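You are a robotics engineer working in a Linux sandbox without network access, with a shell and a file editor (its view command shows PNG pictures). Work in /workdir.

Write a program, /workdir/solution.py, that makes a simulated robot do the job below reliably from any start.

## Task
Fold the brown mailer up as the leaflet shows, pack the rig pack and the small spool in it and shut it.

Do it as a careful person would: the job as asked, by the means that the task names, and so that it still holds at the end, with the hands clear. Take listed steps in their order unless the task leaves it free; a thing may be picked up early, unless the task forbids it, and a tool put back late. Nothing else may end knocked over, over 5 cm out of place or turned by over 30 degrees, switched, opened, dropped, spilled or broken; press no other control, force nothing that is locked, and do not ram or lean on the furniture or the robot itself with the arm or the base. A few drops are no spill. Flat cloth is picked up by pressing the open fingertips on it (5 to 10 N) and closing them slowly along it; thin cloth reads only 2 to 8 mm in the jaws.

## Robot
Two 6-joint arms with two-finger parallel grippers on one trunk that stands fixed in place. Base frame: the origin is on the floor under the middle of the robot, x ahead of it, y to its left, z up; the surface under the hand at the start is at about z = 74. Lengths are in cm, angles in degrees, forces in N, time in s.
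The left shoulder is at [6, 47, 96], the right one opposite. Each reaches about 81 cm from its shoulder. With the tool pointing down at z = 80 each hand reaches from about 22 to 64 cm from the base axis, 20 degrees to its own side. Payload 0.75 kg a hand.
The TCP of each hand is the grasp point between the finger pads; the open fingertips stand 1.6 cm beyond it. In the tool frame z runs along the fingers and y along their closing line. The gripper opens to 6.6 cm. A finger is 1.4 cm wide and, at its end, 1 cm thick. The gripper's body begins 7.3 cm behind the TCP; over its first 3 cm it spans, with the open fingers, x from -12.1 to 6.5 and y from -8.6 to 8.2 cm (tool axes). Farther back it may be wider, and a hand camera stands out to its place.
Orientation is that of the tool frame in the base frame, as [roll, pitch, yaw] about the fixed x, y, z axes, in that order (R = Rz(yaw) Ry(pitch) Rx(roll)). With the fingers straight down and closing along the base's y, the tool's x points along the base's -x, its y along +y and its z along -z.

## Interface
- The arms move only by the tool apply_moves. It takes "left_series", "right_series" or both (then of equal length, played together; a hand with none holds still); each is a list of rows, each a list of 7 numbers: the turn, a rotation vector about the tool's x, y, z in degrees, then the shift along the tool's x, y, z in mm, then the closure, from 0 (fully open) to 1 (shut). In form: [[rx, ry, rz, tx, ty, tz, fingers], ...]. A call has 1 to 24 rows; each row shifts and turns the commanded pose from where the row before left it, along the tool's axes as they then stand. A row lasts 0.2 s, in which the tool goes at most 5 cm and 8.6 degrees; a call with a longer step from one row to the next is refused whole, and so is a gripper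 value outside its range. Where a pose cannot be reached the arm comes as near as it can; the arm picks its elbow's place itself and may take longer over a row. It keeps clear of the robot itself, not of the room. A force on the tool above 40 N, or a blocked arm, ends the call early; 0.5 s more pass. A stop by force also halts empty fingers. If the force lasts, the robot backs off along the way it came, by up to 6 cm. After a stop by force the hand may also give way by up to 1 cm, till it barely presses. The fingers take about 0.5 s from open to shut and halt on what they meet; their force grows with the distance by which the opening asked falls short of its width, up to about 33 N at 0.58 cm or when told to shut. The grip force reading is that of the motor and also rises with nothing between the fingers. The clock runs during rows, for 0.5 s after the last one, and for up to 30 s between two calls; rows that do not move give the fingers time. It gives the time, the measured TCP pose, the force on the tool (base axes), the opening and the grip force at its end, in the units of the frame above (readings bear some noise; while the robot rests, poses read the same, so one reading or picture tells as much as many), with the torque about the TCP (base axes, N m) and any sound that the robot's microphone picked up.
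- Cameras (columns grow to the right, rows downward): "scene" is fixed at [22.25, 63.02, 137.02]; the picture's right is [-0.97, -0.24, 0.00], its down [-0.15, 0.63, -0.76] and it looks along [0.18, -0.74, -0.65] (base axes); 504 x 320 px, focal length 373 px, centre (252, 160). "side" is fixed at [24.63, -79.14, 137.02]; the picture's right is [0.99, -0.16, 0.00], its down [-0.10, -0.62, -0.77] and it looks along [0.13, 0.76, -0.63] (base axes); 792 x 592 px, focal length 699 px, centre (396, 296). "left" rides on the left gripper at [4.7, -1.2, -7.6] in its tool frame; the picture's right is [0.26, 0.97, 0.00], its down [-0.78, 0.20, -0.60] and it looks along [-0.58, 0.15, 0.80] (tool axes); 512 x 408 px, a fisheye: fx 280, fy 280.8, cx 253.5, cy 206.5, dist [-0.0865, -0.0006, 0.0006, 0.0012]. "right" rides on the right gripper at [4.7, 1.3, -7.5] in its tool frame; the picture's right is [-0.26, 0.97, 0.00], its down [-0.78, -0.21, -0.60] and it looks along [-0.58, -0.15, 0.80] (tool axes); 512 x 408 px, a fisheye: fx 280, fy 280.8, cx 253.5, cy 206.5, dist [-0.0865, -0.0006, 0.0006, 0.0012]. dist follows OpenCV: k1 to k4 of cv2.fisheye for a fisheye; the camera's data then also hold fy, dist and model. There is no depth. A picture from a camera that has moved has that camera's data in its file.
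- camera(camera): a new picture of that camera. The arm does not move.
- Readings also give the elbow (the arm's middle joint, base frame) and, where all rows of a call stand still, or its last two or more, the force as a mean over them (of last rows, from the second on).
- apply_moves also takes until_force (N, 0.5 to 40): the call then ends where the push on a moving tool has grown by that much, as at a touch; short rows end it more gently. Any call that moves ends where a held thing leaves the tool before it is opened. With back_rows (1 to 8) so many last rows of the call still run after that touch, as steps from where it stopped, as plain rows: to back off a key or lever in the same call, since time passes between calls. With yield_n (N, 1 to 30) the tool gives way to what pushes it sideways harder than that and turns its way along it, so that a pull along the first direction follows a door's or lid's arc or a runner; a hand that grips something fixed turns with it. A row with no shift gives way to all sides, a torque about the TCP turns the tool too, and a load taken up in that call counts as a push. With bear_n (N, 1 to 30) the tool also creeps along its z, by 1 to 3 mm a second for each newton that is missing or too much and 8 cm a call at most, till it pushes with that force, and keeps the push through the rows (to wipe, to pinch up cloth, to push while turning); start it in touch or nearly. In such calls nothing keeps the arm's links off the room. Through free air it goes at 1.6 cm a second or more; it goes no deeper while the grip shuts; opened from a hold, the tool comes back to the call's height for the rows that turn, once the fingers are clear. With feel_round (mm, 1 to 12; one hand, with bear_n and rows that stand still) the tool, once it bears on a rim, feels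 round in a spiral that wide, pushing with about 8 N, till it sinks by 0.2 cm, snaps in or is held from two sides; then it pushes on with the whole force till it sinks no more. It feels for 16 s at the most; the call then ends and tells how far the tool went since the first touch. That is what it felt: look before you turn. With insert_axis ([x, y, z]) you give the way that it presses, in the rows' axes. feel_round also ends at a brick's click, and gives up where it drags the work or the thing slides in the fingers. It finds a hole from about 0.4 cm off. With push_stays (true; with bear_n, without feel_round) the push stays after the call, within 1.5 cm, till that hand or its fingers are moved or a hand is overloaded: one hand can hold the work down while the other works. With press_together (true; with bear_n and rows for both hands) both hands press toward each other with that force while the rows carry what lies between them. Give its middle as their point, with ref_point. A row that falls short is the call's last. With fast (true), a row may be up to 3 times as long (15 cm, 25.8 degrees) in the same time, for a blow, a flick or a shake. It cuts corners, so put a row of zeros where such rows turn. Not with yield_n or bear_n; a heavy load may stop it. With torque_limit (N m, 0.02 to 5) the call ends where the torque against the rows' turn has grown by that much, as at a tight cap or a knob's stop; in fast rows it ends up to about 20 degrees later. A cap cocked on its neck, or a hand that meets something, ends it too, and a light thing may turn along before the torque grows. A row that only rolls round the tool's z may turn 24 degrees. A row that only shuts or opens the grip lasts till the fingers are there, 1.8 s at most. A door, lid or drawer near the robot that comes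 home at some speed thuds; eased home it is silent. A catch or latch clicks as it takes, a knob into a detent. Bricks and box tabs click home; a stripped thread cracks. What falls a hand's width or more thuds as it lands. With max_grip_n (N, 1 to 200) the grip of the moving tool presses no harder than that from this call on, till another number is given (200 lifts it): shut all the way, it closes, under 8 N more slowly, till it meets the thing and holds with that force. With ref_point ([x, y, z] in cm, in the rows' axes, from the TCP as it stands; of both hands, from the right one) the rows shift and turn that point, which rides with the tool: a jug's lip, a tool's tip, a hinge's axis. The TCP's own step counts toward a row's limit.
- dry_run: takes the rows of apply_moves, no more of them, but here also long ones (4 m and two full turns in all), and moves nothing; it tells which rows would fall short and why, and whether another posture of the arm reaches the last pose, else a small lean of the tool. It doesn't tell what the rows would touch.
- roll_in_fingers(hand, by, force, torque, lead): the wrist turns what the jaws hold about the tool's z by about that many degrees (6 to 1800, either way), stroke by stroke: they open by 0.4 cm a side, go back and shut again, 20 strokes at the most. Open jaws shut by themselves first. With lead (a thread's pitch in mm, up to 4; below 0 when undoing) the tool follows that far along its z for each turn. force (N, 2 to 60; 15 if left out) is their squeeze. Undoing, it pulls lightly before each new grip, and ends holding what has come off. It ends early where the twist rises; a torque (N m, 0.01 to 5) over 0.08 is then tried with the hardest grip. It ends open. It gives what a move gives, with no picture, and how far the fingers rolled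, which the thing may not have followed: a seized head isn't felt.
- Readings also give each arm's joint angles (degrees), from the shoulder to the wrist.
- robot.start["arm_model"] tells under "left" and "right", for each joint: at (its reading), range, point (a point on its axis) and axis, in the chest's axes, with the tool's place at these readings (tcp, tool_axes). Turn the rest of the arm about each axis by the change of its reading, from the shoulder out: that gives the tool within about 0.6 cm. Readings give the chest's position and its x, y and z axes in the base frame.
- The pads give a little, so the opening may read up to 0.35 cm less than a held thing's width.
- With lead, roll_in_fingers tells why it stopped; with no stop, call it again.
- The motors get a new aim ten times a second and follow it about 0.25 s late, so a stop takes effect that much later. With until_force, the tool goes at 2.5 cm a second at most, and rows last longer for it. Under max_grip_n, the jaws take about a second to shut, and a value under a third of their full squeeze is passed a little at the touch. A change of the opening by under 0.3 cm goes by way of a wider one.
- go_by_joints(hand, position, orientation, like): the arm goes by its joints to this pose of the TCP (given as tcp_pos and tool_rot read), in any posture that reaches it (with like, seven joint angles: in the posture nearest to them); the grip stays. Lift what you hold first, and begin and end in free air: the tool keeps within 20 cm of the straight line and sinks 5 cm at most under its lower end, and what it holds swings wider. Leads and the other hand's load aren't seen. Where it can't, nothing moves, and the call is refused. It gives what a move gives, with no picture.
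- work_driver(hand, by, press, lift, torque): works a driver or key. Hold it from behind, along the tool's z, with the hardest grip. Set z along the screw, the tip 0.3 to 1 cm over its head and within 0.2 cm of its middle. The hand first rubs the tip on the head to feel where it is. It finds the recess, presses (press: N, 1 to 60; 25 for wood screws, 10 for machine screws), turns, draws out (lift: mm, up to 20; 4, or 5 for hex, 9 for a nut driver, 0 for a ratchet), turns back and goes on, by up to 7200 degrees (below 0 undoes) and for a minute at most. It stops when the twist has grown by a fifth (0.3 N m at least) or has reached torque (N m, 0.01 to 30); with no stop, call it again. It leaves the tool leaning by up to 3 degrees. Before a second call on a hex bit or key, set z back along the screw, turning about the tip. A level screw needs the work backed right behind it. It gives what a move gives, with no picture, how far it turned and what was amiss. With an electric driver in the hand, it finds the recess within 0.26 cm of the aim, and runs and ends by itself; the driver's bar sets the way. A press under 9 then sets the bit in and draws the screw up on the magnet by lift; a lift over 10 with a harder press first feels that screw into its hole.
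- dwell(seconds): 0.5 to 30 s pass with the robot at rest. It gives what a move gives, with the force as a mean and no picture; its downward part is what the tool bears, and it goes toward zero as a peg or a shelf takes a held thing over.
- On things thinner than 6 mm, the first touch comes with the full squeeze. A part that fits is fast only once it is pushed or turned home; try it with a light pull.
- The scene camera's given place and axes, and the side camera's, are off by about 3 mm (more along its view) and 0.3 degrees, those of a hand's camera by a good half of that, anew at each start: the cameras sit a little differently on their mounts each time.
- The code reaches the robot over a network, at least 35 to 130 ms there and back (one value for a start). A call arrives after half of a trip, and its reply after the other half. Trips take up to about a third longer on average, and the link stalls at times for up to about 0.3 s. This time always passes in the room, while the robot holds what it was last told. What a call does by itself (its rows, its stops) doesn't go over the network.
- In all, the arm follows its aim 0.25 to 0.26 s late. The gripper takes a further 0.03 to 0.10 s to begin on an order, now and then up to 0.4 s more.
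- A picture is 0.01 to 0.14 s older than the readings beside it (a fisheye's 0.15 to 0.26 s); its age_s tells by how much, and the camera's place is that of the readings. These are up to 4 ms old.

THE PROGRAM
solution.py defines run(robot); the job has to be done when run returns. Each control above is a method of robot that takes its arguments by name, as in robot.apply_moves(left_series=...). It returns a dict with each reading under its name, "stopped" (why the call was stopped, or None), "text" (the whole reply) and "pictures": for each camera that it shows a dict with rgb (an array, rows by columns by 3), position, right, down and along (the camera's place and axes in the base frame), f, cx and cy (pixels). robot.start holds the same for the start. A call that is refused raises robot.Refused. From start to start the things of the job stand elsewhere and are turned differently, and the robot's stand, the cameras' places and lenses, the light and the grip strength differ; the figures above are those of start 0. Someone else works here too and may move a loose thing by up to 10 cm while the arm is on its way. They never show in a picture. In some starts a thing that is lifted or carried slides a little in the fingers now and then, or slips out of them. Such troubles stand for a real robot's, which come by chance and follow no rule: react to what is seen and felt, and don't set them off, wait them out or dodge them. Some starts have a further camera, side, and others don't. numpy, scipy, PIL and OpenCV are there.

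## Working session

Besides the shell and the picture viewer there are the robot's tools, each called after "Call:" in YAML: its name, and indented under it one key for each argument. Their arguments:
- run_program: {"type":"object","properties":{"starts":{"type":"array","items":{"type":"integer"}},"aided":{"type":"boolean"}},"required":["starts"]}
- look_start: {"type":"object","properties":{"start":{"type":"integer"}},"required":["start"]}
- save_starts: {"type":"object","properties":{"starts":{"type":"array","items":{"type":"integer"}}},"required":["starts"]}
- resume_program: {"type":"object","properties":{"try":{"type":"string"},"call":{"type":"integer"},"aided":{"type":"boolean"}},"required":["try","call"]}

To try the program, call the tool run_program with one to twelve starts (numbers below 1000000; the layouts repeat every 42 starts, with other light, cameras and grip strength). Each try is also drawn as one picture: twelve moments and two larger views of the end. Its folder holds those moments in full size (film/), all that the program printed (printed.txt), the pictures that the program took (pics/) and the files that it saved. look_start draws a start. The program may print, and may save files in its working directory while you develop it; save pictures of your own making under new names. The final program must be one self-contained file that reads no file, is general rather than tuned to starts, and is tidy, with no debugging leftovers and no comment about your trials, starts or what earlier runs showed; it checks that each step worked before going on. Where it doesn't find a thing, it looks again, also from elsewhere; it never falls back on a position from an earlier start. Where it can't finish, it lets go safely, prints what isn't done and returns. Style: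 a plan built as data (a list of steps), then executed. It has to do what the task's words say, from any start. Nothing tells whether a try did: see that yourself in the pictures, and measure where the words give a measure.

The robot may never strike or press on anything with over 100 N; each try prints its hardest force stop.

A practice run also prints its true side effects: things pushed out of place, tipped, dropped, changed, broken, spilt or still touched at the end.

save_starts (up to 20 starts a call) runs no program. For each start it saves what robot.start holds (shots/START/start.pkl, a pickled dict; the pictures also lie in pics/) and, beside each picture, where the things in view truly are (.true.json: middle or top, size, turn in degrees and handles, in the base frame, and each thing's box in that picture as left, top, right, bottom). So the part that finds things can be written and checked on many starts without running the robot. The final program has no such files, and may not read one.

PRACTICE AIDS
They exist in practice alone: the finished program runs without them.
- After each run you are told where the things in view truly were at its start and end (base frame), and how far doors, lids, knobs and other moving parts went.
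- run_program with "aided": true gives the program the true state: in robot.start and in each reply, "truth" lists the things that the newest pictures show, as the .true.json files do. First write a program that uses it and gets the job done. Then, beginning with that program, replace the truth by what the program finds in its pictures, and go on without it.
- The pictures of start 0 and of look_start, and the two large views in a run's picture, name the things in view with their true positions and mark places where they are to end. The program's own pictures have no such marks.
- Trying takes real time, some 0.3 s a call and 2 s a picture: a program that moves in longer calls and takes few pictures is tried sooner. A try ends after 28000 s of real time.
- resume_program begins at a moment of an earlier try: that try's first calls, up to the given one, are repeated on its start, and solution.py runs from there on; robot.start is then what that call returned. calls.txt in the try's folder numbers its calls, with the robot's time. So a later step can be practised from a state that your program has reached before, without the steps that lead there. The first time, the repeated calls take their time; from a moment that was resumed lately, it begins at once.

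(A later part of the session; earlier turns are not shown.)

```bash
cd /workdir && ls && wc -l *.py
```

```text
__pycache__
ck
core.py
dev.py
exp.py
fake.py
geo.py
job.py
last.sh
pics
runs
shots
solution.py
start0
tools
view
  262 core.py
   69 dev.py
  107 exp.py
   19 fake.py
   65 geo.py
  305 job.py
    7 solution.py
  834 total
```

```bash
cd /workdir && cat core.py
```

```text
import numpy as np, cv2, pickle, re
from scipy.spatial.transform import Rotation as Rot
from scipy.optimize import least_squares
from scipy.ndimage import map_coordinates
np.set_printoptions(precision=2,suppress=True,linewidth=170)
EX,EY,EZ=np.eye(3)
TABLE=74.0
def unit(v): v=np.asarray(v,float); return v/np.linalg.norm(v)
def turn(vec):
    return cv2.Rodrigues(np.radians(np.asarray(vec,float)))[0]
def rot(axis,deg): return turn(unit(axis)*deg)
def rv(R): return np.degrees(Rot.from_matrix(R).as_rotvec())
def frame(z,y):
    z=unit(z); y=np.asarray(y,float); y=unit(y-z*(y@z)); return np.column_stack([np.cross(y,z),y,z])
def sind(a): return np.sin(np.radians(a))
def cosd(a): return np.cos(np.radians(a))
def wrap(a): return (a+180)%360-180
SH={'left':np.array([6,47,96.]),'right':np.array([6,-47,96.])}
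SIGN={'left':-1,'right':1}
TOOL=np.array([[0,0,1.],[0,1,0],[-1,0,0]])
LO=np.array([-175,-104,2,-175,-105,-175.]);HI=np.array([175,70,178,175,126,175.])
TIP=1.6
def fk(h,q):
    s=SIGN[h]; A=turn(EZ*s*q[0]); e=SH[h]+A@turn(EY*q[1])@[5.955,0,30]; B=A@turn(EY*(q[1]+q[2]-90)); w=e+B@[30,0,0]
    R=B@turn(EX*s*q[3])@turn(EY*q[4])@turn(EX*s*q[5])@TOOL
    return w+19.97*R[:,2],R
def ik(h,p,R,near=None):
    s=SIGN[h]; w=np.asarray(p)-19.97*R[:,2]-SH[h]; az=np.degrees(np.arctan2(w[1],w[0])); r=np.hypot(w[0],w[1]); D=np.linalg.norm(w); L=30.585
    if D>60.55: return None
    q2=90-11.227-np.degrees(np.arctan2(w[2],r)+np.arccos((L*L+D*D-900)/(2*L*D)))
    q4=191.227-np.degrees(np.arccos((L*L+900-D*D)/(2*L*30)))
    M=(turn(EZ*az)@turn(EY*(q2+q4-90))).T@R@TOOL.T
    b=np.degrees(np.arccos(np.clip(M[0,0],-1,1))); a=np.degrees(np.arctan2(M[1,0],-M[2,0])); c=np.degrees(np.arctan2(M[0,1],M[0,2]))
    sols=[np.array([s*az,q2,q4,s*a,b,s*c]),np.array([s*az,q2,q4,wrap(s*a+180),-b,wrap(s*c+180)])]
    return sols[0] if near is None else min(sols,key=lambda q:abs(q-near).sum())
def read_pose(r,h): return np.array(r[h+'_tcp_pos']), Rot.from_euler('xyz',r[h+'_tool_rot'],degrees=True).as_matrix()
def read_joints(r,h):
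    q=np.delete(np.array(r[h+'_joint angles']),2); return q
def project(c,P):
    q=(np.asarray(P)-c['position'])@np.array([c['right'],c['down'],c['along']]).T
    if c.get('model')=='fisheye':
        r=np.hypot(q[...,0],q[...,1])+1e-9; th=np.minimum(np.arctan2(r,q[...,2]),1.6); k=c['dist']; t2=th*th
        d=th*(1+t2*(k[0]+t2*(k[1]+t2*(k[2]+t2*k[3]))))/r
        return np.stack([c['cx']+c['f']*d*q[...,0],c['cy']+c['fy']*d*q[...,1]],-1)
    z=np.maximum(q[...,2],1e-3)
    return np.stack([c['cx']+c['f']*q[...,0]/z,c['cy']+c['f']*q[...,1]/z],-1)
def moved(c,shift,R,about):
    o=dict(c); o['position']=about+R@(c['position']-about)+shift
    for k in('right','down','along'): o[k]=R@c[k]
    return o

def grav(h,q):
    "torque (Nm) that gravity puts on each joint, in the joint's + direction"
    s=SIGN[h]; A=turn(EZ*s*q[0]); e=A@turn(EY*q[1])@[5.955,0,30]; B=A@turn(EY*(q[1]+q[2]-90)); w=e+B@[30,0,0]; C=B@turn(EX*s*q[3]); R=C@turn(EY*q[4])@turn(EX*s*q[5])@TOOL
    ax=[EZ*s,A[:,1],A[:,1],s*B[:,0],C[:,1],s*R[:,2]]; at=[0*e,0*e,e,w,w,w]
    ms=[(1,.79,.69*e),(2,.74,e+(w-e)*.62),(5,.75,w+R@[-.5,0,8.5])]
    return np.array([sum(m*.0981*((c-at[j])[0]*ax[j][1]-(c-at[j])[1]*ax[j][0]) for k,m,c in ms if k>=j) for j in range(6)])
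class Arm:
    def __init__(s,name,r):
        s.name=name; s.cal=np.zeros(12); s.grip=0.
        s.aim=read_pose(r,name); s.q=read_joints(r,name); s.want=s.q.copy(); s.dir=np.zeros(6)
        s.edge=np.zeros((2,6)); s.seen=np.ones((2,6))
    def true(s,q,cal=None):
        "fingertip point and tool axes at the read joint angles q"
        cal=s.cal if cal is None else cal
        p,R=fk(s.name,q+cal[:6]); return p+cal[6:9]+TIP*R[:,2],R
    def solve(s,p,R,near=None):
        q=ik(s.name,p-s.cal[6:9]-TIP*R[:,2],R,None if near is None else near+s.cal[:6])
        if q is None: return None
        q=q-s.cal[:6]
        return q if (q>LO+1).all() and (q<HI-1).all() else None
    @property
    def goal(s): return s.true(s.want)
    @property
    def now(s): return s.true(s.q)
    def lag(s,q,d):
        "expected reading minus command for joints that last moved in direction d"
        g=grav(s.name,q)
        mid=np.array([0,.15,.35,0,0,0])+g*[0,.17,0,.7,.5,0]; half=np.array([.17,.55+.08*abs(g[1]),.45,.22,.22,.22])
        return mid-d*half+s.edge[0]*(1+d)/2+s.edge[1]*(1-d)/2
    push=np.zeros(3)
    def commands(s,path):
        out=[]; at=s.q.copy(); d=s.dir.copy()
        for q,_,F in path:
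            dq=q-at; mv=abs(dq)>.08
            d=np.where(mv,np.sign(dq),d); at=np.where(mv,q,at); e=d.copy(); bend=0
            if F.any():
                T=jacobian(s.name,q)[:3].T@F*1.8/np.pi; bend=T/KP
                e*=max(0,1-np.linalg.norm(F)/8)
            out.append((q-s.lag(q,e)+bend,d.copy()))
        return out

class Rig:
    def __init__(s,robot):
        s.robot=robot; s.r=robot.start; s.arms={h:Arm(h,s.r) for h in SH}; s.calls=0; s.log=[]
        s.L,s.R=s.arms['left'],s.arms['right']
    def __getstate__(s):
        return {k:v for k,v in s.__dict__.items() if k not in('robot','log')}
    def take(s,r):
        s.calls+=1; s.r={k:v for k,v in r.items() if k!='pictures'}
        for h,a in s.arms.items():
            q=read_joints(r,h); fine=ik(h,*read_pose(r,h),q)
            a.q=fine if fine is not None and abs(fine-q).max()<.3 else q
        extra=[l for l in r['text'].split('\n') if not l.startswith(('time','left_','right_','chest','left joints','right joints','stops so far'))]
        if extra or r['stopped']: print('   !!',[e[:170] for e in extra])
    def jump(s,a,p,R):
        s.jumpq(a,a.solve(np.asarray(p,float),R,a.want))
    def jumpq(s,a,q):
        pc,Rc=fk(a.name,q)
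        s.take(s.robot.go_by_joints(hand=a.name,position=pc.tolist(),orientation=Rot.from_matrix(Rc).as_euler('xyz',degrees=True).tolist(),like=np.insert(q,2,0).tolist()))
        a.aim=(pc,Rc); a.want=q; a.dir=np.zeros(6); a.push=np.zeros(3)
    def line(s,a,ways,step=3.,ang=6.):
        "joint rows through the fingertip poses ways"
        p,R=a.goal; g=a.grip; q=a.want; F=a.push; out=[]
        for w in ways:
            if not isinstance(w,dict): w=dict(zip(('p','R','grip','step'),w))
            get=lambda k,d:d if w.get(k) is None else w[k]
            p1,R1,g1,F1=np.asarray(get('p',p),float),get('R',R),get('grip',g),np.asarray(get('push',F),float)
            v=rv(R.T@R1); n=int(max(get('rows',1),np.ceil(np.linalg.norm(p1-p)/get('step',step)-1e-6),np.ceil(np.linalg.norm(v)/ang-1e-6)))
            for i in range(1,n+1):
                q=a.solve(p+(p1-p)*i/n,R@turn(v*i/n),q)
                if q is None: raise RuntimeError(f'{a.name} out of reach {p+(p1-p)*i/n}')
                out.append((q,g1,F+(F1-F)*i/n))
            p,R,g,F=p1,R1,g1,F1
        return out
    def play(s,paths,free=False,**kw):
        n=max(len(p) for p in paths.values())
        paths={a:p+[p[-1]]*(n-len(p)) for a,p in paths.items()}
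        cmds={a:a.commands(p) for a,p in paths.items()}
        rows={a:[] for a in paths}; marks=[]; aim={a:a.aim for a in paths}
        for i in range(n):
            to={a:fk(a.name,cmds[a][i][0]) for a in paths}
            k=int(np.ceil(max([1e-3]+[max(np.linalg.norm(to[a][0]-aim[a][0])/4.9,np.linalg.norm(rv(aim[a][1].T@to[a][1]))/8.5) for a in paths])))
            for j in range(k):
                for a in paths:
                    p,R=aim[a]; v=rv(R.T@to[a][1])/(k-j); d=(to[a][0]-p)/(k-j)
                    rows[a].append([float(x) for x in(*v,*(R.T@d*10),paths[a][i][1])]); aim[a]=(p+d,R@turn(v))
                marks.append((i,dict(aim)))
        for b in range(0,len(marks),24):
            before={a:a.q for a in paths}
            s.take(s.robot.apply_moves(**{a.name+'_series':rows[a][b:b+24] for a in paths},**kw))
            i,aims=marks[min(b+23,len(marks)-1)]
            for a in paths:
                a.aim=aims[a]; a.want,a.grip,a.push=paths[a][i]; a.dir=cmds[a][i][1]
                s.log.append((a.name,free,a.want,cmds[a][i][0],a.q,a.dir,s.r[a.name+'_ft_force']))
                if free and b+24>=len(marks):
                    prev=paths[a][i-2][0] if i>=2 else before[a]
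                    err=a.q-a.want
                    for j in range(6):
                        if (a.want[j]-prev[j])*a.dir[j]>.4 and abs(err[j])<2:
                            e=int(a.dir[j]<0); a.seen[e,j]+=1; a.edge[e,j]+=err[j]*max(.25,1/a.seen[e,j])
            if 'out of reach' in s.r['text']: raise RuntimeError('fell short')
            if s.r['stopped']:
                for a in paths: a.aim=read_pose(s.r,a.name); a.want=a.q.copy(); a.push=np.zeros(3)
                if 'left the tool' in s.r['stopped']:
                    i=marks[min(b+int(re.search(r'row (\d+)',s.r['stopped'])[1])-1,len(marks)-1)][0]
                    for a in paths: s.jumpq(a,cmds[a][i][0]); a.want,a.grip,a.push=paths[a][i]; a.dir=cmds[a][i][1]
                    return s.play({a:[(p[i][0],p[i][1]*.9,p[i][2])]+p[min(i+1,n-1):] for a,p in paths.items()},free,**kw)
                break
        return s.r
    def go(s,a,*ways,step=3.,ang=6.,free=False,**kw):
        return s.play({a:s.line(a,ways,step,ang)},free,**kw)
    def pic(s,cam):
        c=s.robot.camera(camera=cam); s.calls+=1; s.r['truth']=c.get('truth'); p=c['pictures'][cam]
        if cam in s.arms: p['q']=s.arms[cam].q.copy(); p['hand']=cam
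        return p
    def camera_of(s,p,cal=None):
        "the picture's camera at its calibrated place"
        a=s.arms[p['hand']]; cal=a.cal if cal is None else cal
        p0,R0=a.true(p['q'],np.zeros(12)); p1,R1=a.true(p['q'],cal)
        return moved(p,p1-p0+R1@cal[9:12],R1@R0.T,p0)

HALF=[(0,26.2),(5.1,26.2),(6.2,25.9),(7.0,25.1),(7.3,24),(7.3,21.05),(7.85,21.05),(7.85,20.35),(12.7,18.65),(12.7,15.5),(11.5,13.7),(10.3,12.4),(9,11.55),(8.4,11.2),(8.55,10.8),(10.8,10.65),(13.3,9.2),(13.3,6),(13.1,5.35),(14.7,5.3),(14.7,4.95),(20.95,4.6),(20.95,.95),(21.3,.9),(21.3,-.9),(20.95,-.95),(20.95,-4.6),(14.7,-4.95),(14.7,-5.3),(13.1,-5.35),(13.3,-6),(13.3,-9.15),(10.8,-10.6),(8.55,-10.75),(8.55,-10.95),(1.05,-10.95),(.75,-10.2),(0,-9.9)]
OUT=np.array(HALF+[(-x,y) for x,y in HALF[-2:0:-1]],float)
def samples(step=.5):
    P=[];N=[]
    for a,b in zip(OUT,np.roll(OUT,-1,0)):
        L=np.linalg.norm(b-a); n=int(L/step)
        if L<1: continue
        t=(b-a)/L
        for k in range(n): P.append([*(a+(b-a)*(k+.5)/n),0]); N.append([-t[1],t[0],0])
    return np.array(P),np.array(N)
P2,N2=samples()
def brownness(rgb):
    im=cv2.GaussianBlur(rgb.astype(np.float32),(0,0),.8)
    return (im[...,0]-im[...,2])/(im.sum(-1)+30), im.sum(-1)
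def fit_flat(c,pose,about,ranges=(34,26,18,12,8,5,3,3)):
    Rz=turn(EZ*pose[2]); N=N2@Rz.T; P=P2@Rz.T+[pose[0],pose[1],TABLE+.3]
    P[:,2]-=.25*(((c['position']-P)*N).sum(1)>0)
    f,lum=brownness(c['rgb']); x=np.zeros(6); dark=.55*np.percentile(lum,70)
    cam=lambda x:moved(c,x[:3],turn(x[3:]),about)
    for rng in ranges:
        m=cam(x); u=project(m,P); T=np.cross(N,EZ); t=project(m,P+T*.1)-u; n=np.c_[-t[:,1],t[:,0]]; n/=np.linalg.norm(n,axis=1,keepdims=True)+1e-9
        n*=np.sign((n*(project(m,P+N*.1)-u)).sum(1))[:,None]
        s=np.arange(-rng-3,rng+3.01,.5); uv=u[:,None]+n[:,None]*s[None,:,None]
        F=map_coordinates(f,[uv[...,1],uv[...,0]],order=1,cval=np.nan); L=map_coordinates(lum,[uv[...,1],uv[...,0]],order=1,cval=0)
        G=np.nan_to_num(np.where((L[:,12:]>dark)&(L[:,:-12]>dark),F[:,3:-9]-F[:,9:-3],0)); k=G.argmax(1); ok=(G.max(1)>.06)&((P-m['position'])@m['along']>1)
        w=np.maximum(G-.6*G.max(1,keepdims=True),0)*(abs(np.arange(G.shape[1])-k[:,None])<=5)
        tgt=u+n*((w*s[6:-6]).sum(1)/(w.sum(1)+1e-9))[:,None]
        res=lambda x:np.r_[((project(cam(x),P[ok])-tgt[ok])*n[ok]).sum(1),x[:3]/2,x[3:]/10]
        r=least_squares(res,x,loss='cauchy',f_scale=max(.7,rng/5)); x=r.x
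    e=abs(res(x)[:-6])
    return cam(x),int((e<1).sum()),np.linalg.inv(r.jac.T@r.jac)
def axes(c): return np.array([c['right'],c['down'],c['along']]).T
def calibrate(rig,a,shots):
    "shots: (picture, true camera, covariance)"
    sd=np.array([2,1,1,4,4,4,.7,.7,.7,.18,.18,.18])
    def res(cal,w=True):
        out=[]
        for p,c,cov in shots:
            m=rig.camera_of(p,cal); tip=a.true(p['q'],cal)[0]; D=axes(c)@axes(m).T
            e=np.r_[c['position']+D@(tip-m['position'])-tip,rv(D)]
            out.append(np.linalg.solve(np.linalg.cholesky(cov*2+np.diag([.1]*3+[.3]*3)**2),e) if w else e)
        return np.r_[np.ravel(out),cal/sd] if w else np.array(out)
    a.cal=least_squares(res,a.cal,loss='soft_l1',f_scale=2).x
    return res(a.cal,False)

def jacobian(h,q):
    p,R=fk(h,q); J=np.zeros((6,6))
    for j in range(6):
        e=np.zeros(6); e[j]=.01; p1,R1=fk(h,q+e); J[:,j]=np.r_[p1-p,rv(R1@R.T)]/.01
    return J
KP=np.array([2.6,4.4,5.5,.9,1.7,.5])
def drop(R,grip=1):
    "how far the lowest corner of the fingertips lies under their middle"
    return .67*abs(R[2,0])+(.8+3.4*(1-grip))*abs(R[2,1])
def torques(a,F):
    return (jacobian(a.name,a.q)[:3].T@F)*180/np.pi/100
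def raw(rig,cmds,still=2):
    ser={}
    for a,q in cmds.items():
        p,R=a.aim; p1,R1=fk(a.name,q)
        ser[a.name+'_series']=[[float(x) for x in(*rv(R.T@R1),*(R.T@(p1-p)*10),a.grip)]]+[[0,0,0,0,0,0,float(a.grip)]]*still
        a.aim=(p1,R1)
    rig.take(rig.robot.apply_moves(**ser))
    for a in cmds:
        if rig.r['stopped']: a.aim=read_pose(rig.r,a.name)
        a.want=a.q.copy()
def force(rig,a): return np.array(rig.r.get(a.name+'_mean force') or rig.r[a.name+'_ft_force'])
def press(rig,a,F,tries=4,tol=3):
    F=np.asarray(F,float)
    q=a.q-a.lag(a.q,np.zeros(6))+torques(a,F)/KP+[0,.4,.1,0,0,0]
    for i in range(tries):
        raw(rig,{a:q}); e=F+force(rig,a)
        print('   press',force(rig,a),a.now[0])
        if np.linalg.norm(e)<tol: break
        q=q+torques(a,e*min(1,8/np.linalg.norm(e)))/KP*.8
def both(rig,ways,**kw):
    return rig.play({a:rig.line(a,w) for a,w in ways.items()},**kw)

HINGES={'front':(None,(0,-5.15),(0,-1)),'back':(None,(0,5.15),(0,1)),'lid':('back',(0,10.95),(0,1)),'tuck':('lid',(0,20.96),(0,1))}
for side,sg in (('L',-1),('R',1)):
    for name,parent,x in (('fear','front',8.5),('bear','back',8.5),('wing','lid',7.68),('outer',None,8.83),('top','outer'+side,14.62),('inner','top'+side,15.31)):
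        HINGES[name+side]=(parent,(sg*x,0),(sg,0))
def place(panel,angles):
    "rotation and shift that take a point of the flat blank's middle plane to its folded place"
    if panel is None or panel=='base': return np.eye(3),np.array([0,0,.15])
    parent,at,out=HINGES[panel]; R,t=place(parent,angles); at=np.array([*at,0.])
    H=turn(np.array([out[1],-out[0],0.])*angles.get(panel,0))
    return R@H,t+R@(at-H@at)

def flipped(q): return np.r_[q[:3],wrap(q[3]+180),-q[4],wrap(q[5]+180)]
```

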